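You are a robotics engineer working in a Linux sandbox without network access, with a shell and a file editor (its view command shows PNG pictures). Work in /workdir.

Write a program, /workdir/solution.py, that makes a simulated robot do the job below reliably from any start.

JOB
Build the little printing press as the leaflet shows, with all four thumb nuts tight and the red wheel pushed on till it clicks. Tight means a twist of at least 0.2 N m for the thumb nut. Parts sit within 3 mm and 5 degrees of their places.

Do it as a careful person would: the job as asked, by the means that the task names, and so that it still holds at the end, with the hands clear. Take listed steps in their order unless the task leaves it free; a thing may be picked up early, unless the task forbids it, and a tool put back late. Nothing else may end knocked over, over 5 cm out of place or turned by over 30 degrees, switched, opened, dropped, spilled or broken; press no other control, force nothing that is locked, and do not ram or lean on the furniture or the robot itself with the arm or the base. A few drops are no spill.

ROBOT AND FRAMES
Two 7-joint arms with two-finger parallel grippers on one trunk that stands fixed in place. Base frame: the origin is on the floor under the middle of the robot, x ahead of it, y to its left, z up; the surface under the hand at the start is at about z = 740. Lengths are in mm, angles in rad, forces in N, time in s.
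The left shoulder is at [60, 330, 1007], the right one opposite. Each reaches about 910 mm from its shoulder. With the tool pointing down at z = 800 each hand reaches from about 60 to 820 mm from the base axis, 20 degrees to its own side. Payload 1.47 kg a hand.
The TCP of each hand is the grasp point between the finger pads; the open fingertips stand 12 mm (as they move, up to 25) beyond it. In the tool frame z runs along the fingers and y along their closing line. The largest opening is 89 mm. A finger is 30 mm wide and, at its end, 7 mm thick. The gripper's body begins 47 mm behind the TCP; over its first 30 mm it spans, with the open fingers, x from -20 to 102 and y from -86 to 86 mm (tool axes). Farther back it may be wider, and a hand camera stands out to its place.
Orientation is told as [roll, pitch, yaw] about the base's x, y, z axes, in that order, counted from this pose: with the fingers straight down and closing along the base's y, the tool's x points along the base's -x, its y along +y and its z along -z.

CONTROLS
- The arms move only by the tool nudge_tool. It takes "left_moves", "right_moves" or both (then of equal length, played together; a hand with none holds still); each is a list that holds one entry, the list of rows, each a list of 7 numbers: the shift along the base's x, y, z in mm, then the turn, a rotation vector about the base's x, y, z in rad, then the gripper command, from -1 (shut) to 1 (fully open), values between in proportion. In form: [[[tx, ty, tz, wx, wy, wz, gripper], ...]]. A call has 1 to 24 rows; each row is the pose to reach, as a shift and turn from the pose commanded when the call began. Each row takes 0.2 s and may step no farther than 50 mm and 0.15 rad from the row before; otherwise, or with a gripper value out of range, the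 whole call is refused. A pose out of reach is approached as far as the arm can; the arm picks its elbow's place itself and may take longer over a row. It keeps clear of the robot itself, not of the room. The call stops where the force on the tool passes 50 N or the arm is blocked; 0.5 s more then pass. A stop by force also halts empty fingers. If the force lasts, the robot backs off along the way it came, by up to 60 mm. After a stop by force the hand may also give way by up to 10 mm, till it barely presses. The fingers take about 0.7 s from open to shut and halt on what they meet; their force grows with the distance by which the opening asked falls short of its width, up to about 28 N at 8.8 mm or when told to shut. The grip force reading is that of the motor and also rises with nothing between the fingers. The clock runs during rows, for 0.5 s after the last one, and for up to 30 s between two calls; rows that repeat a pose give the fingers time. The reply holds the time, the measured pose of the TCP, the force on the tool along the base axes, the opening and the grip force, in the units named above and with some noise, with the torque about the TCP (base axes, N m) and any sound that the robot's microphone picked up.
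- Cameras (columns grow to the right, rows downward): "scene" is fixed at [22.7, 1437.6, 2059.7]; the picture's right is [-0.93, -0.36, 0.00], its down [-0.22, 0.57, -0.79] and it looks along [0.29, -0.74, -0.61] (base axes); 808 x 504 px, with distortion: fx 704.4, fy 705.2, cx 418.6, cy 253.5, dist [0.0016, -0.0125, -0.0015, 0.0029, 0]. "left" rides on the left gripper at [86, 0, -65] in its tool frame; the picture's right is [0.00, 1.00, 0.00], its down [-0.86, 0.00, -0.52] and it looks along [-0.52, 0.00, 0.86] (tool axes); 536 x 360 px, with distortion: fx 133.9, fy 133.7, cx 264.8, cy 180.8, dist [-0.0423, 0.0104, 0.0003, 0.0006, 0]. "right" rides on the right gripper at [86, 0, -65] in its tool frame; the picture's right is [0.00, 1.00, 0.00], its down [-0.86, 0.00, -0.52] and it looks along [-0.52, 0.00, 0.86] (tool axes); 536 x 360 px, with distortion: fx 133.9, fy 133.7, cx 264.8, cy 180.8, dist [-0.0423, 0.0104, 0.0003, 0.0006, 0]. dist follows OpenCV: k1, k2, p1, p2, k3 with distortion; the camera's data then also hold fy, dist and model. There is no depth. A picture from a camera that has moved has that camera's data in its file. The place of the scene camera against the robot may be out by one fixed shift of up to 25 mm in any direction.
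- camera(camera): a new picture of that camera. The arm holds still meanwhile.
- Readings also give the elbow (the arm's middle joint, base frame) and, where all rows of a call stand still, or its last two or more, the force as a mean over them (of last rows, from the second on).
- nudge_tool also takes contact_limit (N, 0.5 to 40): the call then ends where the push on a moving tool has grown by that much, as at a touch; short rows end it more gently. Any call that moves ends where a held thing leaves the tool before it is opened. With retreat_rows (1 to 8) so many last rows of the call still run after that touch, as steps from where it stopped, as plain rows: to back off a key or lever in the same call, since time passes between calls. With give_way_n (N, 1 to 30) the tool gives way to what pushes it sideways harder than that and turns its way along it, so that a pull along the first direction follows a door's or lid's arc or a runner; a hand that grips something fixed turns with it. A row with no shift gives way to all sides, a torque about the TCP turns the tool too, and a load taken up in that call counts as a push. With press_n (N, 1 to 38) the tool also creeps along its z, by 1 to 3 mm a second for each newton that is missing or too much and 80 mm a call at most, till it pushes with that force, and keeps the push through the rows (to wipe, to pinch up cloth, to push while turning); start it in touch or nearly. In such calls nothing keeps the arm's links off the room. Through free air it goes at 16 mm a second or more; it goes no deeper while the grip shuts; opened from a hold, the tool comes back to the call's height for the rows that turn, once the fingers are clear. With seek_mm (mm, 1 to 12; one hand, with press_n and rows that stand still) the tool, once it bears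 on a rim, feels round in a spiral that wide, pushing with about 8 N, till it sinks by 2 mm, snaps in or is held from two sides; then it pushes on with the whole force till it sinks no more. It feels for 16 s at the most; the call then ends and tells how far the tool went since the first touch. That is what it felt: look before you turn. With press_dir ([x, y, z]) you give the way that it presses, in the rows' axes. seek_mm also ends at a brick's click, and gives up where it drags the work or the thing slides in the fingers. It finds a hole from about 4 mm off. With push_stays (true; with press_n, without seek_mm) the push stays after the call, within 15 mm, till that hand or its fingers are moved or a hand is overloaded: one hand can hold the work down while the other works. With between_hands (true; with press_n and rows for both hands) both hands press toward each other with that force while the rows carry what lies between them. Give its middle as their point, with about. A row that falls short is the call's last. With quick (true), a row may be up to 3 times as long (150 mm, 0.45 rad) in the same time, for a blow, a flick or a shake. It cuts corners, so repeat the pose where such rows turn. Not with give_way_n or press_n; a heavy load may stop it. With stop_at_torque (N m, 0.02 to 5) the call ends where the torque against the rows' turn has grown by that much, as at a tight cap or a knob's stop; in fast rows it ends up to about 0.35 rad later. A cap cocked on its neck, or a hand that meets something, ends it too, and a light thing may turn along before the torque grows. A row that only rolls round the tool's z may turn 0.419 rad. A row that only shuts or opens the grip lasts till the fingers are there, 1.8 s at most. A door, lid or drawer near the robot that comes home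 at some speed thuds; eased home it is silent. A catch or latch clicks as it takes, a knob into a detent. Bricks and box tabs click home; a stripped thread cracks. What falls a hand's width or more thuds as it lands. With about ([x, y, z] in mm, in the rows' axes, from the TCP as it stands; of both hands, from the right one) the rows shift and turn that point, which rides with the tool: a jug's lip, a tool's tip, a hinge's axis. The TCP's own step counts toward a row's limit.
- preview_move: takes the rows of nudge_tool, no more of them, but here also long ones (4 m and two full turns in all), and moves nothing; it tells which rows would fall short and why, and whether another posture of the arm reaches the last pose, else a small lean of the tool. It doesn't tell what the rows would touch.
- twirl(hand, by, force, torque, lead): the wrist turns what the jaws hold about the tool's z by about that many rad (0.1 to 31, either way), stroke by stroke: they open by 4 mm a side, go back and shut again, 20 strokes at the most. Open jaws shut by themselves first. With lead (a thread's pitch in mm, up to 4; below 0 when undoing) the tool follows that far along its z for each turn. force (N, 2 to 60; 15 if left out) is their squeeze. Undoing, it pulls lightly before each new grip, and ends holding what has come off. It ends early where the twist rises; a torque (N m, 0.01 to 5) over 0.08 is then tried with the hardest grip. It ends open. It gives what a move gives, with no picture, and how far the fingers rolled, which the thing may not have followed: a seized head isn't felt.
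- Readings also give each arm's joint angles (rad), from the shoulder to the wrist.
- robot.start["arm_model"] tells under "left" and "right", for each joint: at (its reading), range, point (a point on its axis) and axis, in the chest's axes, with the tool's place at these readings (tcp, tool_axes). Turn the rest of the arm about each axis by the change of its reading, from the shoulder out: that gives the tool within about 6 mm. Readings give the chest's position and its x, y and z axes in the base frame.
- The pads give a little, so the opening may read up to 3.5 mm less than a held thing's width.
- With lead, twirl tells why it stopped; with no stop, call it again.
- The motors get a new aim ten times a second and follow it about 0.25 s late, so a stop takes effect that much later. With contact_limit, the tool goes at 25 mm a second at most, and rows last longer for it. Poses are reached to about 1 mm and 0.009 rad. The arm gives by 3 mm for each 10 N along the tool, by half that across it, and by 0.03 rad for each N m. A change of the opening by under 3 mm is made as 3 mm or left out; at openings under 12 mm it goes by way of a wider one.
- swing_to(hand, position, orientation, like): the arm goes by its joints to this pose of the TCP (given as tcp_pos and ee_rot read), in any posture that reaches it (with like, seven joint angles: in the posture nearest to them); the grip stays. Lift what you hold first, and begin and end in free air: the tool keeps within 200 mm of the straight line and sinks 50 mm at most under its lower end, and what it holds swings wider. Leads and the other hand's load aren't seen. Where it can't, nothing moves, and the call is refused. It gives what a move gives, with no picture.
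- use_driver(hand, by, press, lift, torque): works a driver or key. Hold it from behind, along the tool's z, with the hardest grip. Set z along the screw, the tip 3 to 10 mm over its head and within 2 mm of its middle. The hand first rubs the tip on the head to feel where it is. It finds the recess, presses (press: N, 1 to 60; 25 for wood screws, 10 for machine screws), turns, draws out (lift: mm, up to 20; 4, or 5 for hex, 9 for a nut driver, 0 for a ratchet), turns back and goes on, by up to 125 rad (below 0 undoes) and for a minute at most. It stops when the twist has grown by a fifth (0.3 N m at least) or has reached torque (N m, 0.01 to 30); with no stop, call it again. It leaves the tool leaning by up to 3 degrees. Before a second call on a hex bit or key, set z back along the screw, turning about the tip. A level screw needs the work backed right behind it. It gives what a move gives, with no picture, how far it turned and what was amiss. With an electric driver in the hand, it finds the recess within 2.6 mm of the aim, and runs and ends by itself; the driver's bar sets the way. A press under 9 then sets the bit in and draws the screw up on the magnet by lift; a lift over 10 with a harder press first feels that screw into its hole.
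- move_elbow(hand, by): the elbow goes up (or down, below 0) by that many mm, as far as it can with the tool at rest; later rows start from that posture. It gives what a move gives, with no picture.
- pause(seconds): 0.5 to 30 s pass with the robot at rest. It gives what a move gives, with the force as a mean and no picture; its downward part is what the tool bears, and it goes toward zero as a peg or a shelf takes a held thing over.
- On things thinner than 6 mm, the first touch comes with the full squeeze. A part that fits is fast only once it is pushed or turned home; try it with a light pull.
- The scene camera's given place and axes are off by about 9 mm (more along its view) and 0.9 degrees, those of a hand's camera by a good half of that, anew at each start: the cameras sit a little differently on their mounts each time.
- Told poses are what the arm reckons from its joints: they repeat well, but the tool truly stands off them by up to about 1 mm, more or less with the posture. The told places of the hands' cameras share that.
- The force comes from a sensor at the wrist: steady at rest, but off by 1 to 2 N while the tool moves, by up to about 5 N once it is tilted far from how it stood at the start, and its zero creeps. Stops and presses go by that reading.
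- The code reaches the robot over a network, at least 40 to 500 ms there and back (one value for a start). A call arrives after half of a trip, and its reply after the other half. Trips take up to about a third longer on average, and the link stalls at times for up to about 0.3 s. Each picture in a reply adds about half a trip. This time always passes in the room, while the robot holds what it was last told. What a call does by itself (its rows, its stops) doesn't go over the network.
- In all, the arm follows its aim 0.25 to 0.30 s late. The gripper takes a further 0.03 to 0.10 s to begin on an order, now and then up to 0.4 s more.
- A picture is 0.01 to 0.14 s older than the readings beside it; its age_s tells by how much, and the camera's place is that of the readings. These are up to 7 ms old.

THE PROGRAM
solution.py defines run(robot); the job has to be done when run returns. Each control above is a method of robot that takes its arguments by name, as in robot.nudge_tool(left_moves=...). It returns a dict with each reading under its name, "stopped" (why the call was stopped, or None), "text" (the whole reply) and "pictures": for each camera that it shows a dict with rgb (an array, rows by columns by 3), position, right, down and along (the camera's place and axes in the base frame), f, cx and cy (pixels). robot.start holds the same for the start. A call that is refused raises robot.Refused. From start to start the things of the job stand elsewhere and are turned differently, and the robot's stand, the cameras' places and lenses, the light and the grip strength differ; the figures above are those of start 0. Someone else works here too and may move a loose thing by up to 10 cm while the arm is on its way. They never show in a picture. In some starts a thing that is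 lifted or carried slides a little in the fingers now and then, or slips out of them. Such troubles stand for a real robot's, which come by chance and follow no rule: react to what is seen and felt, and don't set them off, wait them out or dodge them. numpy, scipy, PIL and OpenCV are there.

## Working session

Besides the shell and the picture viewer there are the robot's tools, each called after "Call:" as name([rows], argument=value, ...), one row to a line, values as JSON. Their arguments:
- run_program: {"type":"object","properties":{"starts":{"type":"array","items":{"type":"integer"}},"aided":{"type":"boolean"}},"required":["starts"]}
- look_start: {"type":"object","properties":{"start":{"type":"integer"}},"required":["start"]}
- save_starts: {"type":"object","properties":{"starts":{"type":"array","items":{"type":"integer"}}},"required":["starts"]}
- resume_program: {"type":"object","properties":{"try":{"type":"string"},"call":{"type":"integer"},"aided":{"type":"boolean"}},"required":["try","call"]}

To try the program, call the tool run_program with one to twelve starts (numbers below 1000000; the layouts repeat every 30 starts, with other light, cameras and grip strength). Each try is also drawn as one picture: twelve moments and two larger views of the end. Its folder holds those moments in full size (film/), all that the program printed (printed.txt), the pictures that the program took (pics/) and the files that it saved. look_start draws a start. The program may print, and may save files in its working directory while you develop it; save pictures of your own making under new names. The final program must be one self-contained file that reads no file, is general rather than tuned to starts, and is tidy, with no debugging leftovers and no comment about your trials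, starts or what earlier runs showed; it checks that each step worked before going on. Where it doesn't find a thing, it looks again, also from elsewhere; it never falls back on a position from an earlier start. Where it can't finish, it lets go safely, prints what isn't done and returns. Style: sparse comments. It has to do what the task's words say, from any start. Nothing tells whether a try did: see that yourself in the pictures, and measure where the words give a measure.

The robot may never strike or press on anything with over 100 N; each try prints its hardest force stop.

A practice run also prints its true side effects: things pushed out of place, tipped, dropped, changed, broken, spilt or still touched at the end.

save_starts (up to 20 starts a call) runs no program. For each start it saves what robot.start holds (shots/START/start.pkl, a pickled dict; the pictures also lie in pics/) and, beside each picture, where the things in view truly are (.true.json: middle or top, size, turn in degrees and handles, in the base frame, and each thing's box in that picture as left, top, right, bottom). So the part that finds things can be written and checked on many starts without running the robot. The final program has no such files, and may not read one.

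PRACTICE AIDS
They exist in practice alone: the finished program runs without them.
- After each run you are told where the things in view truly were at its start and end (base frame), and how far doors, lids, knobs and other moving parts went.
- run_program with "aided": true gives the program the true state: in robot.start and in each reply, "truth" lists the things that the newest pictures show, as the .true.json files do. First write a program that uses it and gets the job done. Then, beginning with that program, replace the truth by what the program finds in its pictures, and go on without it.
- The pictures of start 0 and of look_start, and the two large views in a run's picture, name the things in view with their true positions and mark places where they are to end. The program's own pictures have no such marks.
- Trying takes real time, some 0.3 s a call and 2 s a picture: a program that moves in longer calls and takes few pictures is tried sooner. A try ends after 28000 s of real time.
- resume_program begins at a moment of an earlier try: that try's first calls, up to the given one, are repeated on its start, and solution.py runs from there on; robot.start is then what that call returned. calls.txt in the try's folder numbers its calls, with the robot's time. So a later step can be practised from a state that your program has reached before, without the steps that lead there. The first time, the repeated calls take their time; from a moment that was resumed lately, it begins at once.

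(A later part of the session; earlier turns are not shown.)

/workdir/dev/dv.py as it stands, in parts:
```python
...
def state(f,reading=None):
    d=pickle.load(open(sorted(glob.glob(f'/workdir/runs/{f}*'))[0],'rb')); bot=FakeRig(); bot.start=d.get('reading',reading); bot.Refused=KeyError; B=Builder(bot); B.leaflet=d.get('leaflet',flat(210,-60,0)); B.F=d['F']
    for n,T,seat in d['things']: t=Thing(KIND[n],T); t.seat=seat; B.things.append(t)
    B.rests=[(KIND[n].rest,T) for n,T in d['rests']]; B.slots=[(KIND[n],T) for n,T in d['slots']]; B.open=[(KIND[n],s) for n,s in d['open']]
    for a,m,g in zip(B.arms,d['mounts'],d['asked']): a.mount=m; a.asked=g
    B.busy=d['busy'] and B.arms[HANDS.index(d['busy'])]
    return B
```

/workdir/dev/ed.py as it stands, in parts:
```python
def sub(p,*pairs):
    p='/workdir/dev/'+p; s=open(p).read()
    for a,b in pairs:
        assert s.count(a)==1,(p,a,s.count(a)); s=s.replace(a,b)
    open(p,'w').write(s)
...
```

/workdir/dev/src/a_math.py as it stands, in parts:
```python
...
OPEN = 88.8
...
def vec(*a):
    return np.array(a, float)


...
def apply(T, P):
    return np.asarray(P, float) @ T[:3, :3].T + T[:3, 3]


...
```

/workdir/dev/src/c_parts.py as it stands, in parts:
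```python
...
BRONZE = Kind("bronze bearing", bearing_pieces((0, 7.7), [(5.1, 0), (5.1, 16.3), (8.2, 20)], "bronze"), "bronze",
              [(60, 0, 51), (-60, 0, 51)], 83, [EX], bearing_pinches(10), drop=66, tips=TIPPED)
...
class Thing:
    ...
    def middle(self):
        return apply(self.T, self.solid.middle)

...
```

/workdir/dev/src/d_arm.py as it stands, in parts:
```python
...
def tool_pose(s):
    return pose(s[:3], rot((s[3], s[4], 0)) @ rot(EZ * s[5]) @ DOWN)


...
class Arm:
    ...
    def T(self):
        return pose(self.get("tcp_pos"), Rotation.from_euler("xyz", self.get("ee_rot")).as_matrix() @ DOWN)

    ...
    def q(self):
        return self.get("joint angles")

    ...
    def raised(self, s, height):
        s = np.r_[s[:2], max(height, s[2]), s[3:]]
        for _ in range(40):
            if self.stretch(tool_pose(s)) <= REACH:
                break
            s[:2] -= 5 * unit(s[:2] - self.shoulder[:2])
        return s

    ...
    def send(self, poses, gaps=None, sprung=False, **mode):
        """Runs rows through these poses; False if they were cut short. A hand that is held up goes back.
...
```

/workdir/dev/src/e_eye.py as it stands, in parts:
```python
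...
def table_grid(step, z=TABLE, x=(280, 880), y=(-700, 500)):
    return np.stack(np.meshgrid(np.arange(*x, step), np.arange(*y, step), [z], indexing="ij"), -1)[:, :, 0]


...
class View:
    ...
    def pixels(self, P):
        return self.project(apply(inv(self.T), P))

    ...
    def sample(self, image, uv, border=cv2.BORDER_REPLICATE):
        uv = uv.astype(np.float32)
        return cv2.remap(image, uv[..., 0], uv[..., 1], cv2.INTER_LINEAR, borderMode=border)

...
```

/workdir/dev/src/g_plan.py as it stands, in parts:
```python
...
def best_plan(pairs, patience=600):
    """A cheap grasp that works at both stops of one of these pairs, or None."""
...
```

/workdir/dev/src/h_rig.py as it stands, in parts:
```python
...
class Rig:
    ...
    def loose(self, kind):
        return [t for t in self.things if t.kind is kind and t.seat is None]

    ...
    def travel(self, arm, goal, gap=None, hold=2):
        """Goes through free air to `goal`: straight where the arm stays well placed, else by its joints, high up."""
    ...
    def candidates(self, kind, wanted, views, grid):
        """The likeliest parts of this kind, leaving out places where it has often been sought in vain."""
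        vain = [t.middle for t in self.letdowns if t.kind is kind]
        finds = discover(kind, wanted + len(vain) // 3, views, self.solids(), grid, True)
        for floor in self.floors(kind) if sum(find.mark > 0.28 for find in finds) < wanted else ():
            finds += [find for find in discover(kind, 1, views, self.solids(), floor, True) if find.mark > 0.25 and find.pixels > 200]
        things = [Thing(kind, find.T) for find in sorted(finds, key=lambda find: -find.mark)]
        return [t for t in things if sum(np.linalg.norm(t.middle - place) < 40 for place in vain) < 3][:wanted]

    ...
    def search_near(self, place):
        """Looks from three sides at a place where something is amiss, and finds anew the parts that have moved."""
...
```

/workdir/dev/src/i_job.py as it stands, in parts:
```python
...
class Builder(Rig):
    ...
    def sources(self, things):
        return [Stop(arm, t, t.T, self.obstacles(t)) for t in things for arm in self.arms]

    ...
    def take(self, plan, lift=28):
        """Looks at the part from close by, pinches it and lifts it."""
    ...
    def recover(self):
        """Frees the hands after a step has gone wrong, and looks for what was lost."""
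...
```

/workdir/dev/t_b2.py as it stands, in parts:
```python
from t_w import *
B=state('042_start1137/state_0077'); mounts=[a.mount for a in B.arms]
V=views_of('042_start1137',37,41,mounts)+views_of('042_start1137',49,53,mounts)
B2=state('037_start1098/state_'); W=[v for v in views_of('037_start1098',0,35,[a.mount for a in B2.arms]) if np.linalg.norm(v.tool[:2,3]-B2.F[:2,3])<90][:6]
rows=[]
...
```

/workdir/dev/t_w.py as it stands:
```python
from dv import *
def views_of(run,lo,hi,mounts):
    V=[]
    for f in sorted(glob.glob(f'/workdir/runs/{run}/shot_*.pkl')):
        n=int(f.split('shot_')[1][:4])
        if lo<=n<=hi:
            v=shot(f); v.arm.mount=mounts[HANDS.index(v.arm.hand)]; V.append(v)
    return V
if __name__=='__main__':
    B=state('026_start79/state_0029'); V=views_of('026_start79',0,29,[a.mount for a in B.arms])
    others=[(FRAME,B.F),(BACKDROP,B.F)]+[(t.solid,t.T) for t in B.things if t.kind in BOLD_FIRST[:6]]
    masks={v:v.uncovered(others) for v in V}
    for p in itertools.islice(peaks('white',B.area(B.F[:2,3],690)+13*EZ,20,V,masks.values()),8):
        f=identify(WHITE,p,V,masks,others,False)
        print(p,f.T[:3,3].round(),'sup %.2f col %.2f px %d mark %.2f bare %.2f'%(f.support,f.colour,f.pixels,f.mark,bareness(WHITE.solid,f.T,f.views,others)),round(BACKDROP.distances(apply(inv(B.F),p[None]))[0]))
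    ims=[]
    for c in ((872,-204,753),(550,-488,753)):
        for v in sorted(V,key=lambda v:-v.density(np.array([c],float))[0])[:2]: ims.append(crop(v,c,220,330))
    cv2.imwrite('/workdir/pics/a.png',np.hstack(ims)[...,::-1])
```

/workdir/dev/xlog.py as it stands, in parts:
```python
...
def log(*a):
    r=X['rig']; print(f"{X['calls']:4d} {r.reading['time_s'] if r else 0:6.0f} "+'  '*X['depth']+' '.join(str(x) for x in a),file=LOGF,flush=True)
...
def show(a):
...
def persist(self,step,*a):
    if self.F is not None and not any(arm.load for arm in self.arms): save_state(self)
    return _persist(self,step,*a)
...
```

View /workdir/pics/a.png

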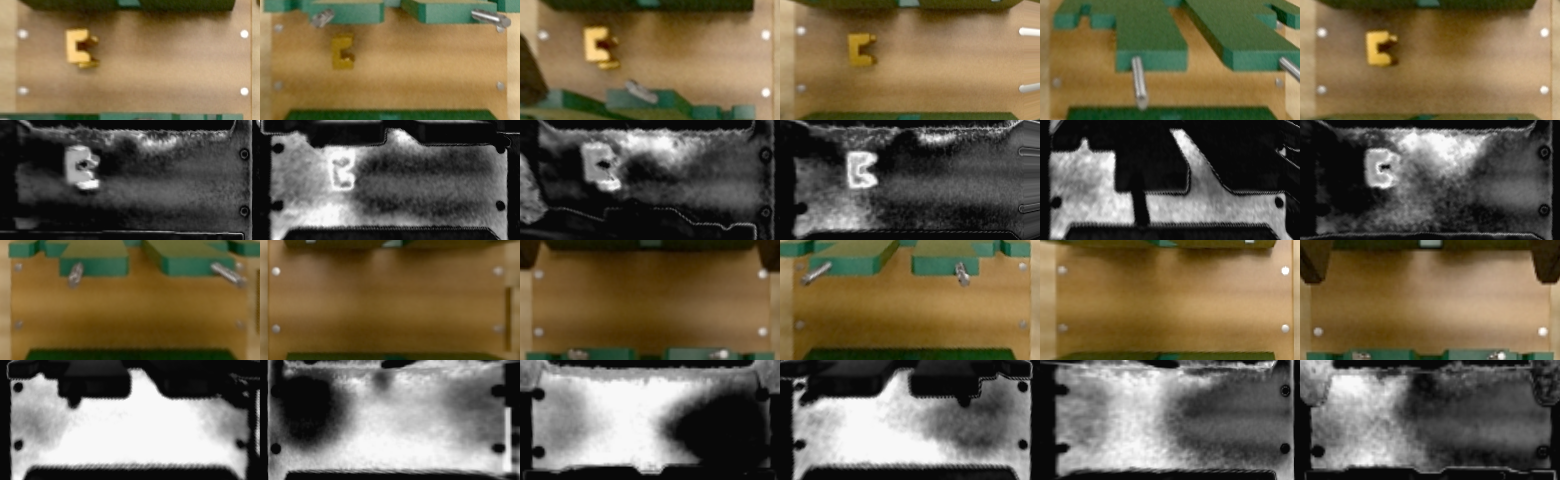

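```bash
cd /workdir/dev; export OMP_NUM_THREADS=1 OPENBLAS_NUM_THREADS=1; cat > t_b3.py <<'E'
from t_w import *
B=state('042_start1137/state_0077'); mounts=[a.mount for a in B.arms]
V=views_of('042_start1137',37,41,mounts)+views_of('042_start1137',49,53,mounts)
B2=state('037_start1098/state_'); W=[v for v in views_of('037_start1098',0,35,[a.mount for a in B2.arms]) if np.linalg.norm(v.tool[:2,3]-B2.F[:2,3])<90][:6]
rows=[]
for BB,VV in ((B,V),(B2,W)):
    g=apply(BB.F,table_grid(1.0,45,(-60,60),(-130,130)))
    R=[[],[],[],[]]
    for v in VV:
        uv=v.pixels(g); rgb=v.sample(cv2.GaussianBlur(v.rgb,(0,0),0.6),uv); q=np.log(rgb+0.02)
        R[0].append((np.clip(rgb,0,1)**0.7*255).astype(np.uint8))
        for r,t,k in zip(R[1:],(q[...,0]-q[...,1],q[...,2]-q[...,1],q[...,1]),(500,-150,150)):
            t=t-np.median(t[30:90]); r.append(np.repeat(np.clip(128+t*k,0,255).astype(np.uint8)[...,None],3,2))
    rows+=[np.hstack(r) for r in R]
cv2.imwrite('/workdir/pics/a.png',np.vstack(rows)[...,::-1])
E
python t_b3.py; cat x_drop.py | head -60; cat xres.py
```

```text
def build(self):
    self.persist(self.survey)
    rng=np.random.default_rng(int(abs(self.F[1,3])*1000)%9973)
    todo=[t for k in (NUT,BRONZE,WHITE,BRIDGE,WHEEL,TOP,GUIDE,DRIVE,BED) for t in self.loose(k)]
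    for t in todo:
        try:
            src=self.sources([t]); plan=best_plan([(s,s) for s in src])
            if not plan: continue
            arm=plan.arm; p0=t.middle
            self.take(plan)
            h=rng.uniform(0,130); tilt=rng.normal(size=3)*[0.06,0.06,0.2]
            arm.line(tool_pose(arm.raised(stance(nudged(arm.T,np.r_[rng.normal(size=2)*6,h,tilt],np.zeros(3))),0)),hold=0)
            arm.load=None; arm.send([arm.T]*3,min(OPEN,plan.width+12)); self.things.remove(t)
            X['tag']='drop'; x,y,_=p0; s=arm.side; log('drop',t.kind.name,p0.round(),'h',round(h+28))
            for view in self.tour(arm, [(x, y, 920, 0, 0, 1.57 * s), (x - 70, y + 60 * s, 920, 0, 0, 0.7 * s),(x - 20, y - 70 * s, 920, 0, -0.2, 2.6 * s)]): pass
            c=[u for u in self.reading['truth'] if NAMES.get(u['name'])==t.kind.name]
            known=[o.middle for o in self.things if o.kind is t.kind]
            c=[u for u in c if all(np.linalg.norm(u['centre']-m)>8 for m in known)]
            if c:
                u=min(c,key=lambda u:np.linalg.norm(u['centre']-p0)); log('lies',(u['centre']-p0).round(),u['size'],u['tilt'],u['foot_top_z'])
                r=np.array(u['size'])/2; self.rests.append((Solid([box((-r[0],r[0]),(-r[1],r[1]),(-r[2],r[2]),'wood')],8.0),flat(*u['centre'],np.radians(u['yaw']))))
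            else: log('lies unseen')
        except Trouble as e:
            log('!!',e)
            for arm in self.arms:
                if arm.load: 
                    if arm.load in self.things: self.things.remove(arm.load)
                    arm.load=None
    X['tag']='end'
    for arm in sorted(self.arms,key=lambda a:a is not self.busy): self.round_trip(arm)
Builder.build=build
def restore(robot,path):
    d=pickle.load(open(path,'rb')); K={k.name:k for k in KINDS}
    class Fake: start=d['reading']
    B=Builder(Fake); B.robot=robot; B.reading.update(robot.start); B.leaflet=d['leaflet']; B.F=d['F']; X['rig']=B; X['calls']=int(path[-8:-4])
    for n,T,seat in d['things']: t=Thing(K[n],T); t.seat=seat; B.things.append(t)
    B.rests=[(K[n].rest,T) for n,T in d['rests']]; B.slots=[(K[n],T) for n,T in d['slots']]; B.open=[(K[n],s) for n,s in d['open']]
    for a,m,g in zip(B.arms,d['mounts'],d['asked']): a.mount=m; a.asked=g
    B.busy=d['busy'] and B.arms[HANDS.index(d['busy'])]
    return B
def carry_on(B,n=99):
    try:
        while B.open and n:
            B.persist(B.fit,*B.open[0]); B.open.pop(0); n-=1
    except Stuck as e: print('stuck',e)
    log('end')
```

View /workdir/pics/a.png

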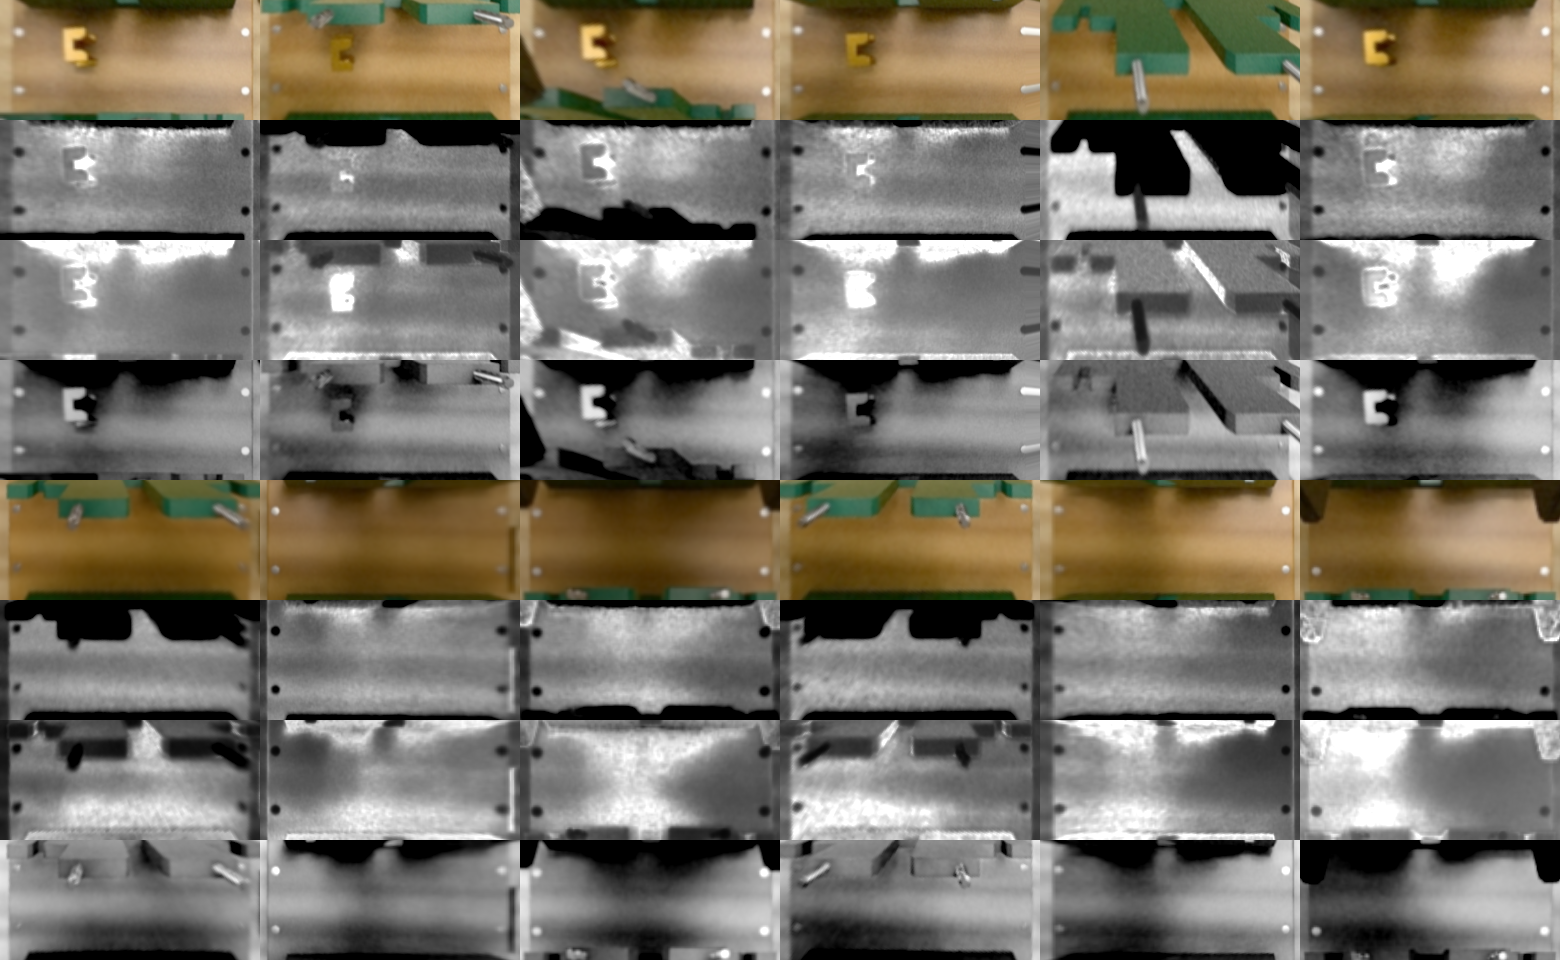

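```bash
cd /workdir/dev; cat ed.py; cat build.py; cp -r src src_old8; cat > x7.py <<'E'
def build(self):
    self.persist(self.survey)
    rng=np.random.default_rng(int(abs(self.F[1,3])*1000)%9973)
    for n in range(5):
        try:
            self.recover()
            parts=sorted(self.loose(BRONZE),key=lambda t:-t.middle[2])
            plan=None
            for t in parts:
                plan=best_plan([(s,s) for s in self.sources([t])])
                if plan: break
                log('no grasp for',show(t))
            if not plan: break
            arm=plan.arm
            self.take(plan)
            p=apply(self.F,vec(rng.uniform(-35,35),rng.uniform(-85,85),rng.uniform(185,200)))
            self.travel(arm,tool_pose(arm.raised(vec(*p,0,0,arm.side*rng.uniform(0.5,1.6)),0)))
            arm.load=None; arm.send([arm.T]*3,min(OPEN,plan.width+12)); t.T=arm.T@t.hold; self.things.remove(t)
            log('drop',t.middle.round())
            self.search_near(t.middle[:2]); self.lost.clear()
            log('TRUE',[(u['centre'],u['size'],u['tilt']) for u in self.reading['truth'] if u['name']=='bronze bearing'])
        except Trouble as e:
            log('!!',e)
    log('end')
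Builder.build=build
E
python - <<'E'
from ed import sub
sub('src/h_rig.py',("if find.mark > 0.25 and find.pixels > 200]","if find.pixels > 200]"))
E
python build.py xlog.py x7.py
```

```text
def sub(p,*pairs):
    p='/workdir/dev/'+p; s=open(p).read()
    for a,b in pairs:
        assert s.count(a)==1,(p,a,s.count(a)); s=s.replace(a,b)
    open(p,'w').write(s)
def swap(p,a,b,new):
    p='/workdir/dev/'+p; s=open(p).read(); i=s.index(a); j=s.index(b,i) if b else len(s); open(p,'w').write(s[:i]+new+s[j:])
import sys,glob
parts=[f for f in sorted(glob.glob('/workdir/dev/src/*.py'))]
extra=sys.argv[1:]
txt=''.join(open(f).read() for f in parts)+''.join('\n\n'+open('/workdir/dev/'+f).read() for f in extra)
open('/workdir/solution.py','w').write(txt)
compile(txt,'solution.py','exec'); print(len(txt.splitlines()),'lines')
2205 lines
```

Call:
run_program(starts=[1137,1098,1084,1100,1114,1118,1122,1126,1129,1143], aided=true)

```text
start 1137: the program ran to its end; ended at 350 s after 133 calls; force stops 0; side effects: press bush low was dropped, not set down; press bush low was dropped, not set down; picture: runs/043_start1137/film.png
truly, at the start (base frame, mm): bronze bearing middle [535.0, -93.0, 750.0], turned 49.0 degrees; white bearing middle [460.0, -436.0, 753.0], turned 123.0 degrees; black bridge middle [459.0, -15.0, 753.0], turned -150.0 degrees; bronze bearing middle [622.0, -288.0, 750.0], turned 117.0 degrees; white bearing middle [725.0, -286.0, 753.0], turned 133.0 degrees; black bridge middle [444.0, -277.0, 753.0], turned 11.0 degrees; drive roller middle [616.0, 148.0, 766.0], turned -116.0 degrees; dark top roller middle [662.0, 210.0, 768.0], turned -116.0 degrees; orange guide roller middle [691.0, 270.0, 757.0], turned -116.0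 degrees; orange guide roller middle [713.0, 315.0, 757.0], turned -116.0 degrees; brown press bed middle [729.0, -450.0, 767.0], turned -46.0 degrees; thumb nut middle [469.0, -114.0, 747.0], turned -43.0 degrees; thumb nut middle [412.0, -133.0, 747.0], turned -112.0 degrees; thumb nut middle [554.0, 53.0, 747.0], turned 0.0 degrees; thumb nut middle [541.0, 257.0, 747.0], turned 105.0 degrees; red hand wheel middle [765.0, 11.0, 798.0], turned -79.0 degrees
truly, at the end (base frame, mm): bronze bearing middle [656.0, -31.0, 789.0], turned 131.0 degrees; white bearing middle [460.0, -436.0, 753.0], turned 123.0 degrees; black bridge middle [459.0, -15.0, 753.0], turned -150.0 degrees; bronze bearing middle [620.0, -50.0, 790.0], turned -34.0 degrees; white bearing middle [725.0, -286.0, 753.0], turned 133.0 degrees; black bridge middle [444.0, -277.0, 753.0], turned 11.0 degrees; drive roller middle [616.0, 148.0, 766.0], turned -116.0 degrees; dark top roller middle [662.0, 210.0, 768.0], turned -116.0 degrees; orange guide roller middle [691.0, 270.0, 757.0], turned -116.0 degrees; orange guide roller middle [713.0, 315.0, 757.0], turned -116.0 degrees; brown press bed middle [729.0, -450.0, 767.0], turned -46.0 degrees; thumb nut middle [469.0, -114.0, 747.0], turned -43.0 degrees; red hand wheel middle [765.0, 11.0, 798.0], turned -79.0 degrees; bed rest middle [680.0, -404.0, 748.0], turned -63.0 degrees

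start 1098: the program ran to its end; ended at 221 s after 84 calls; force stops 0; side effects: none; picture: runs/043_start1098/film.png
truly, at the start (base frame, mm): bronze bearing middle [606.0, -217.0, 750.0], turned -6.0 degrees; white bearing middle [454.0, -167.0, 753.0], turned 45.0 degrees; black bridge middle [793.0, -91.0, 753.0], turned -34.0 degrees; bronze bearing middle [506.0, -374.0, 750.0], turned 140.0 degrees; white bearing middle [485.0, -243.0, 753.0], turned 58.0 degrees; black bridge middle [471.0, -82.0, 753.0], turned 123.0 degrees; drive roller middle [662.0, 198.0, 766.0], turned -91.0 degrees; dark top roller middle [677.0, 273.0, 768.0], turned -91.0 degrees; orange guide roller middle [679.0, 340.0, 757.0], turned -91.0 degrees; orange guide roller middle [680.0, 390.0, 757.0], turned -91.0 degrees; brown press bed middle [750.0, -342.0, 767.0], turned 73.0 degrees; thumb nut middle [769.0, -3.0, 747.0], turned 40.0 degrees; thumb nut middle [464.0, 96.0, 747.0], turned -120.0 degrees; thumb nut middle [504.0, 417.0, 747.0], turned -116.0 degrees; red hand wheel middle [804.0, 208.0, 798.0], turned -90.0 degrees; roller rest middle [678.0, 288.0, 748.0], turned -91.0 degrees
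truly, at the end (base frame, mm): bronze bearing middle [618.0, -5.0, 789.0], turned 27.0 degrees; white bearing middle [454.0, -167.0, 753.0], turned 45.0 degrees; black bridge middle [793.0, -91.0, 753.0], turned -34.0 degrees; bronze bearing middle [668.0, 21.0, 790.0], turned 0.0 degrees; white bearing middle [485.0, -243.0, 753.0], turned 58.0 degrees; black bridge middle [471.0, -82.0, 753.0], turned 123.0 degrees; drive roller middle [662.0, 198.0, 766.0], turned -91.0 degrees; dark top roller middle [677.0, 273.0, 768.0], turned -91.0 degrees; orange guide roller middle [679.0, 340.0, 757.0], turned -91.0 degrees; orange guide roller middle [680.0, 390.0, 757.0], turned -91.0 degrees; brown press bed middle [750.0, -342.0, 767.0], turned 73.0 degrees; thumb nut middle [769.0, -3.0, 747.0], turned 40.0 degrees; thumb nut middle [464.0, 96.0, 747.0], turned -120.0 degrees; thumb nut middle [769.0, 67.0, 747.0], turned -31.0 degrees; thumb nut middle [504.0, 417.0, 747.0], turned -116.0 degrees; red hand wheel middle [804.0, 208.0, 798.0], turned -90.0 degrees

start 1084: the program ran to its end; ended at 299 s after 118 calls; force stops 0; side effects: press bush low was dropped, not set down; press bush low was dropped, not set down; picture: runs/043_start1084/film.png
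truly, at the start (base frame, mm): bronze bearing middle [414.0, -6.0, 750.0], turned -87.0 degrees; black bridge middle [432.0, -318.0, 753.0], turned 94.0 degrees; bronze bearing middle [460.0, -34.0, 750.0], turned -63.0 degrees; white bearing middle [539.0, -257.0, 753.0], turned -122.0 degrees; black bridge middle [591.0, -201.0, 753.0], turned -92.0 degrees; drive roller middle [646.0, 185.0, 766.0], turned -75.0 degrees; dark top roller middle [640.0, 262.0, 768.0], turned -75.0 degrees; orange guide roller middle [622.0, 326.0, 757.0], turned -75.0 degrees; orange guide roller middle [609.0, 374.0, 757.0], turned -75.0 degrees; brown press bed middle [728.0, -261.0, 767.0], turned -89.0 degrees; thumb nut middle [783.0, 424.0, 747.0], turned 155.0 degrees; thumb nut middle [519.0, 55.0, 747.0], turned -87.0 degrees; thumb nut middle [502.0, 248.0, 747.0], turned 60.0 degrees; thumb nut middle [446.0, 199.0, 747.0], turned 48.0 degrees; red hand wheel middle [794.0, 80.0, 798.0], turned -93.0 degrees; roller rest middle [636.0, 276.0, 748.0], turned -75.0 degrees
truly, at the end (base frame, mm): bronze bearing middle [689.0, 78.0, 795.0], turned 168.0 degrees; white bearing middle [808.0, -47.0, 753.0], turned -114.0 degrees; black bridge middle [432.0, -318.0, 753.0], turned 94.0 degrees; bronze bearing middle [670.0, 54.0, 789.0], turned 168.0 degrees; white bearing middle [539.0, -257.0, 753.0], turned -122.0 degrees; black bridge middle [591.0, -201.0, 753.0], turned -92.0 degrees; drive roller middle [646.0, 185.0, 766.0], turned -75.0 degrees; dark top roller middle [640.0, 262.0, 768.0], turned -75.0 degrees; orange guide roller middle [622.0, 326.0, 757.0], turned -75.0 degrees; orange guide roller middle [609.0, 374.0, 757.0], turned -75.0 degrees;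 brown press bed middle [728.0, -261.0, 767.0], turned -89.0 degrees; thumb nut middle [783.0, 424.0, 747.0], turned 155.0 degrees; thumb nut middle [519.0, 55.0, 747.0], turned -87.0 degrees; thumb nut middle [502.0, 248.0, 747.0], turned 60.0 degrees; thumb nut middle [446.0, 199.0, 747.0], turned 48.0 degrees; red hand wheel middle [794.0, 80.0, 798.0], turned -93.0 degrees

start 1100: the program ran to its end; ended at 158 s after 64 calls; force stops 0; side effects: none; picture: runs/043_start1100/film.png
truly, at the start (base frame, mm): bronze bearing middle [531.0, -24.0, 750.0], turned 171.0 degrees; white bearing middle [594.0, -368.0, 753.0], turned -91.0 degrees; black bridge middle [687.0, -560.0, 753.0], turned 103.0 degrees; bronze bearing middle [467.0, -221.0, 750.0], turned -16.0 degrees; white bearing middle [516.0, -169.0, 753.0], turned 87.0 degrees; black bridge middle [364.0, -340.0, 753.0], turned 117.0 degrees; drive roller middle [681.0, 105.0, 766.0], turned -92.0 degrees; dark top roller middle [697.0, 180.0, 768.0], turned -92.0 degrees; orange guide roller middle [699.0, 247.0, 757.0], turned -92.0 degrees; orange guide roller middle [701.0, 297.0, 757.0], turned -92.0 degrees; brown press bed middle [735.0, -350.0, 767.0], turned -84.0 degrees; thumb nut middle [431.0, -6.0, 747.0], turned -131.0 degrees; thumb nut middle [539.0, 107.0, 747.0], turned -92.0 degrees; thumb nut middle [526.0, -67.0, 747.0], turned -7.0 degrees; thumb nut middle [480.0, -10.0, 747.0], turned -174.0 degrees; red hand wheel middle [817.0, 52.0, 798.0], turned -102.0 degrees
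truly, at the end (base frame, mm): bronze bearing middle [638.0, -81.0, 789.0], turned 9.0 degrees; white bearing middle [594.0, -368.0, 753.0], turned -91.0 degrees; black bridge middle [687.0, -560.0, 753.0], turned 103.0 degrees; bronze bearing middle [685.0, -79.0, 790.0], turned -100.0 degrees; white bearing middle [516.0, -169.0, 753.0], turned 87.0 degrees; black bridge middle [364.0, -340.0, 753.0], turned 117.0 degrees; drive roller middle [681.0, 105.0, 766.0], turned -92.0 degrees; dark top roller middle [697.0, 180.0, 768.0], turned -92.0 degrees; orange guide roller middle [699.0, 247.0, 757.0], turned -92.0 degrees; orange guide roller middle [701.0, 297.0, 757.0], turned -92.0 degrees; brown press bed middle [735.0, -350.0, 767.0], turned -84.0 degrees; thumb nut middle [431.0, -6.0, 747.0], turned -131.0 degrees; thumb nut middle [539.0, 107.0, 747.0], turned -92.0 degrees; thumb nut middle [526.0, -67.0, 747.0], turned -7.0 degrees; thumb nut middle [480.0, -10.0, 747.0], turned -174.0 degrees; red hand wheel middle [817.0, 52.0, 798.0], turned -102.0 degrees

start 1114: the program ran to its end; ended at 247 s after 106 calls; force stops 0; side effects: none; picture: runs/043_start1114/film.png
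truly, at the start (base frame, mm): bronze bearing middle [414.0, -6.0, 750.0], turned -87.0 degrees; black bridge middle [432.0, -318.0, 753.0], turned 94.0 degrees; bronze bearing middle [460.0, -34.0, 750.0], turned -63.0 degrees; white bearing middle [539.0, -257.0, 753.0], turned -122.0 degrees; black bridge middle [591.0, -201.0, 753.0], turned -92.0 degrees; drive roller middle [646.0, 185.0, 766.0], turned -75.0 degrees; dark top roller middle [640.0, 262.0, 768.0], turned -75.0 degrees; orange guide roller middle [622.0, 326.0, 757.0], turned -75.0 degrees; orange guide roller middle [609.0, 374.0, 757.0], turned -75.0 degrees; brown press bed middle [728.0, -261.0, 767.0], turned -89.0 degrees; thumb nut middle [783.0, 424.0, 747.0], turned 155.0 degrees; thumb nut middle [519.0, 55.0, 747.0], turned -87.0 degrees; thumb nut middle [502.0, 248.0, 747.0], turned 60.0 degrees; thumb nut middle [446.0, 199.0, 747.0], turned 48.0 degrees; red hand wheel middle [794.0, 80.0, 798.0], turned -93.0 degrees; roller rest middle [636.0, 276.0, 748.0], turned -75.0 degrees
truly, at the end (base frame, mm): bronze bearing middle [624.0, 15.0, 789.0], turned -90.0 degrees; white bearing middle [808.0, -47.0, 753.0], turned -114.0 degrees; black bridge middle [432.0, -318.0, 753.0], turned 94.0 degrees; bronze bearing middle [633.0, 62.0, 790.0], turned 46.0 degrees; white bearing middle [539.0, -257.0, 753.0], turned -122.0 degrees; black bridge middle [591.0, -201.0, 753.0], turned -92.0 degrees; drive roller middle [646.0, 185.0, 766.0], turned -75.0 degrees; dark top roller middle [640.0, 262.0, 768.0], turned -75.0 degrees; orange guide roller middle [622.0, 326.0, 757.0], turned -75.0 degrees; orange guide roller middle [609.0, 374.0, 757.0], turned -75.0 degrees; brown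 press bed middle [728.0, -261.0, 767.0], turned -89.0 degrees; thumb nut middle [783.0, 424.0, 747.0], turned 155.0 degrees; thumb nut middle [519.0, 55.0, 747.0], turned -87.0 degrees; thumb nut middle [502.0, 248.0, 747.0], turned 60.0 degrees; thumb nut middle [446.0, 199.0, 747.0], turned 48.0 degrees; red hand wheel middle [794.0, 80.0, 798.0], turned -93.0 degrees

start 1118: the program ran to its end; ended at 260 s after 96 calls; force stops 0; side effects: none; picture: runs/043_start1118/film.png
truly, at the start (base frame, mm): bronze bearing middle [606.0, -368.0, 750.0], turned -107.0 degrees; white bearing middle [426.0, -305.0, 753.0], turned -125.0 degrees; black bridge middle [502.0, -524.0, 753.0], turned 148.0 degrees; bronze bearing middle [491.0, -87.0, 750.0], turned -137.0 degrees; white bearing middle [551.0, -607.0, 753.0], turned -58.0 degrees; black bridge middle [638.0, -594.0, 753.0], turned 80.0 degrees; drive roller middle [654.0, 96.0, 766.0], turned -101.0 degrees; dark top roller middle [682.0, 167.0, 768.0], turned -101.0 degrees; orange guide roller middle [695.0, 232.0, 757.0], turned -101.0 degrees; orange guide roller middle [704.0, 282.0, 757.0], turned -101.0 degrees; brown press bed middle [728.0, -390.0, 767.0], turned -84.0 degrees; thumb nut middle [416.0, 42.0, 747.0], turned 10.0 degrees; thumb nut middle [878.0, 169.0, 747.0], turned -93.0 degrees; thumb nut middle [539.0, -21.0, 747.0], turned -6.0 degrees; thumb nut middle [566.0, 198.0, 747.0], turned 117.0 degrees; red hand wheel middle [795.0, 7.0, 798.0], turned -89.0 degrees
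truly, at the end (base frame, mm):

start 1122: the program ran to its end; ended at 275 s after 99 calls; force stops 0; side effects: none; picture: runs/043_start1122/film.png
truly, at the start (base frame, mm): bronze bearing middle [590.0, 3.0, 750.0], turned -97.0 degrees; white bearing middle [679.0, -272.0, 753.0], turned -133.0 degrees; black bridge middle [539.0, -347.0, 753.0], turned 179.0 degrees; bronze bearing middle [622.0, -251.0, 750.0], turned -90.0 degrees; white bearing middle [508.0, -283.0, 753.0], turned 104.0 degrees; black bridge middle [656.0, -442.0, 753.0], turned -78.0 degrees; drive roller middle [735.0, 116.0, 766.0], turned -57.0 degrees; dark top roller middle [705.0, 186.0, 768.0], turned -57.0 degrees; orange guide roller middle [668.0, 243.0, 757.0], turned -57.0 degrees; orange guide roller middle [641.0, 284.0, 757.0], turned -57.0 degrees; brown press bed middle [809.0, -398.0, 767.0], turned -90.0 degrees; thumb nut middle [577.0, -118.0, 747.0], turned -11.0 degrees; thumb nut middle [524.0, -141.0, 747.0], turned 65.0 degrees; thumb nut middle [519.0, 12.0, 747.0], turned 133.0 degrees; thumb nut middle [458.0, 97.0, 747.0], turned 99.0 degrees; red hand wheel middle [875.0, 125.0, 798.0], turned -111.0 degrees
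truly, at the end (base frame, mm): bronze bearing middle [683.0, -177.0, 790.0], turned -135.0 degrees; white bearing middle [679.0, -272.0, 753.0], turned -133.0 degrees; black bridge middle [539.0, -347.0, 753.0], turned 179.0 degrees; bronze bearing middle [691.0, -146.0, 790.0], turned 83.0 degrees; white bearing middle [508.0, -283.0, 753.0], turned 104.0 degrees; black bridge middle [656.0, -442.0, 753.0], turned -78.0 degrees; drive roller middle [735.0, 116.0, 766.0], turned -57.0 degrees; dark top roller middle [705.0, 186.0, 768.0], turned -57.0 degrees; orange guide roller middle [668.0, 243.0, 757.0], turned -57.0 degrees; orange guide roller middle [641.0, 284.0, 757.0], turned -57.0 degrees; brown press bed middle [809.0, -398.0, 767.0], turned -90.0 degrees; thumb nut middle [577.0, -118.0, 747.0], turned -11.0 degrees; thumb nut middle [524.0, -141.0, 747.0], turned 65.0 degrees; thumb nut middle [519.0, 12.0, 747.0], turned 133.0 degrees; thumb nut middle [458.0, 97.0, 747.0], turned 99.0 degrees; red hand wheel middle [875.0, 125.0, 798.0], turned -111.0 degrees

start 1126: the program ran to its end; ended at 214 s after 92 calls; force stops 0; side effects: press bush low was dropped, not set down; press bush low was dropped, not set down; picture: runs/043_start1126/film.png
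truly, at the start (base frame, mm): bronze bearing middle [623.0, -98.0, 750.0], turned 58.0 degrees; white bearing middle [483.0, -164.0, 753.0], turned -9.0 degrees; black bridge middle [480.0, -31.0, 753.0], turned -164.0 degrees; bronze bearing middle [489.0, -224.0, 750.0], turned 157.0 degrees; white bearing middle [595.0, -191.0, 753.0], turned -112.0 degrees; black bridge middle [560.0, -378.0, 753.0], turned 68.0 degrees; drive roller middle [654.0, 287.0, 766.0], turned -73.0 degrees; dark top roller middle [646.0, 363.0, 768.0], turned -73.0 degrees; orange guide roller middle [626.0, 427.0, 757.0], turned -73.0 degrees; orange guide roller middle [612.0, 475.0, 757.0], turned -73.0 degrees; brown press bed middle [736.0, -225.0, 763.0], turned -77.0 degrees; thumb nut middle [508.0, 106.0, 747.0], turned -112.0 degrees; thumb nut middle [791.0, 120.0, 747.0], turned 158.0 degrees; thumb nut middle [760.0, 504.0, 747.0], turned 115.0 degrees; thumb nut middle [511.0, 413.0, 747.0], turned 61.0 degrees; red hand wheel middle [794.0, 252.0, 798.0], turned -110.0 degrees
truly, at the end (base frame, mm):

start 1129: the program ran to its end; ended at 150 s after 63 calls; force stops 0; side effects: none; picture: runs/043_start1129/film.png
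truly, at the start (base frame, mm): bronze bearing middle [533.0, -229.0, 750.0], turned 31.0 degrees; white bearing middle [583.0, -161.0, 753.0], turned 17.0 degrees; black bridge middle [530.0, -65.0, 753.0], turned 81.0 degrees; bronze bearing middle [632.0, -233.0, 750.0], turned 59.0 degrees; white bearing middle [550.0, -488.0, 753.0], turned -8.0 degrees; black bridge middle [510.0, -378.0, 753.0], turned 56.0 degrees; drive roller middle [629.0, 169.0, 766.0], turned -94.0 degrees; dark top roller middle [649.0, 242.0, 768.0], turned -94.0 degrees; orange guide roller middle [654.0, 309.0, 757.0], turned -94.0 degrees; orange guide roller middle [658.0, 359.0, 757.0], turned -94.0 degrees; brown press bed middle [785.0, -346.0, 767.0], turned -88.0 degrees; thumb nut middle [495.0, 262.0, 747.0], turned 34.0 degrees; thumb nut middle [565.0, 42.0, 747.0], turned -21.0 degrees; thumb nut middle [777.0, 316.0, 747.0], turned 127.0 degrees; thumb nut middle [544.0, 289.0, 747.0], turned -20.0 degrees; red hand wheel middle [812.0, 54.0, 798.0], turned -87.0 degrees
truly, at the end (base frame, mm): bronze bearing middle [691.0, -126.0, 789.0], turned 117.0 degrees; white bearing middle [583.0, -161.0, 753.0], turned 17.0 degrees; black bridge middle [530.0, -65.0, 753.0], turned 81.0 degrees; bronze bearing middle [690.0, -48.0, 790.0], turned 97.0 degrees; white bearing middle [550.0, -488.0, 753.0], turned -8.0 degrees; black bridge middle [510.0, -378.0, 753.0], turned 56.0 degrees; drive roller middle [629.0, 169.0, 766.0], turned -94.0 degrees; dark top roller middle [649.0, 242.0, 768.0], turned -94.0 degrees; orange guide roller middle [654.0, 309.0, 757.0], turned -94.0 degrees; orange guide roller middle [658.0, 359.0, 757.0], turned -94.0 degrees; brown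 press bed middle [785.0, -346.0, 767.0], turned -88.0 degrees; thumb nut middle [495.0, 262.0, 747.0], turned 34.0 degrees; thumb nut middle [565.0, 42.0, 747.0], turned -21.0 degrees; thumb nut middle [777.0, 316.0, 747.0], turned 127.0 degrees; thumb nut middle [544.0, 289.0, 747.0], turned -20.0 degrees; red hand wheel middle [812.0, 54.0, 798.0], turned -87.0 degrees

start 1143: the program ran to its end; ended at 198 s after 77 calls; force stops 0; side effects: none; picture: runs/043_start1143/film.png
truly, at the start (base frame, mm): bronze bearing middle [542.0, -218.0, 750.0], turned -16.0 degrees; white bearing middle [533.0, -322.0, 753.0], turned 101.0 degrees; black bridge middle [459.0, -202.0, 753.0], turned 136.0 degrees; bronze bearing middle [400.0, -35.0, 750.0], turned 135.0 degrees; white bearing middle [345.0, -299.0, 753.0], turned 137.0 degrees; black bridge middle [537.0, -475.0, 753.0], turned -96.0 degrees; drive roller middle [653.0, 111.0, 766.0], turned -96.0 degrees; dark top roller middle [675.0, 185.0, 768.0], turned -96.0 degrees; orange guide roller middle [682.0, 251.0, 757.0], turned -96.0 degrees; orange guide roller middle [687.0, 301.0, 757.0], turned -96.0 degrees; brown press bed middle [692.0, -329.0, 765.0], turned -168.0 degrees; thumb nut middle [786.0, -109.0, 747.0], turned 160.0 degrees; thumb nut middle [484.0, 28.0, 747.0], turned 85.0 degrees; thumb nut middle [449.0, -114.0, 747.0], turned 141.0 degrees; thumb nut middle [475.0, 109.0, 747.0], turned 60.0 degrees; red hand wheel middle [813.0, 112.0, 798.0], turned -72.0 degrees
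truly, at the end (base frame, mm): bronze bearing middle [621.0, -171.0, 790.0], turned -83.0 degrees; white bearing middle [533.0, -322.0, 753.0], turned 101.0 degrees; black bridge middle [459.0, -202.0, 753.0], turned 136.0 degrees; bronze bearing middle [632.0, -83.0, 789.0], turned 108.0 degrees; white bearing middle [345.0, -299.0, 753.0], turned 137.0 degrees; black bridge middle [537.0, -475.0, 753.0], turned -96.0 degrees; drive roller middle [653.0, 111.0, 766.0], turned -96.0 degrees; dark top roller middle [675.0, 185.0, 768.0], turned -96.0 degrees; orange guide roller middle [682.0, 251.0, 757.0], turned -96.0 degrees; orange guide roller middle [687.0, 301.0, 757.0], turned -96.0 degrees; brown press bed middle [692.0, -329.0, 765.0], turned -168.0 degrees; thumb nut middle [786.0, -109.0, 747.0], turned 160.0 degrees; thumb nut middle [484.0, 28.0, 747.0], turned 85.0 degrees; thumb nut middle [449.0, -114.0, 747.0], turned 141.0 degrees; thumb nut middle [475.0, 109.0, 747.0], turned 60.0 degrees; red hand wheel middle [813.0, 112.0, 798.0], turned -72.0 degrees
```

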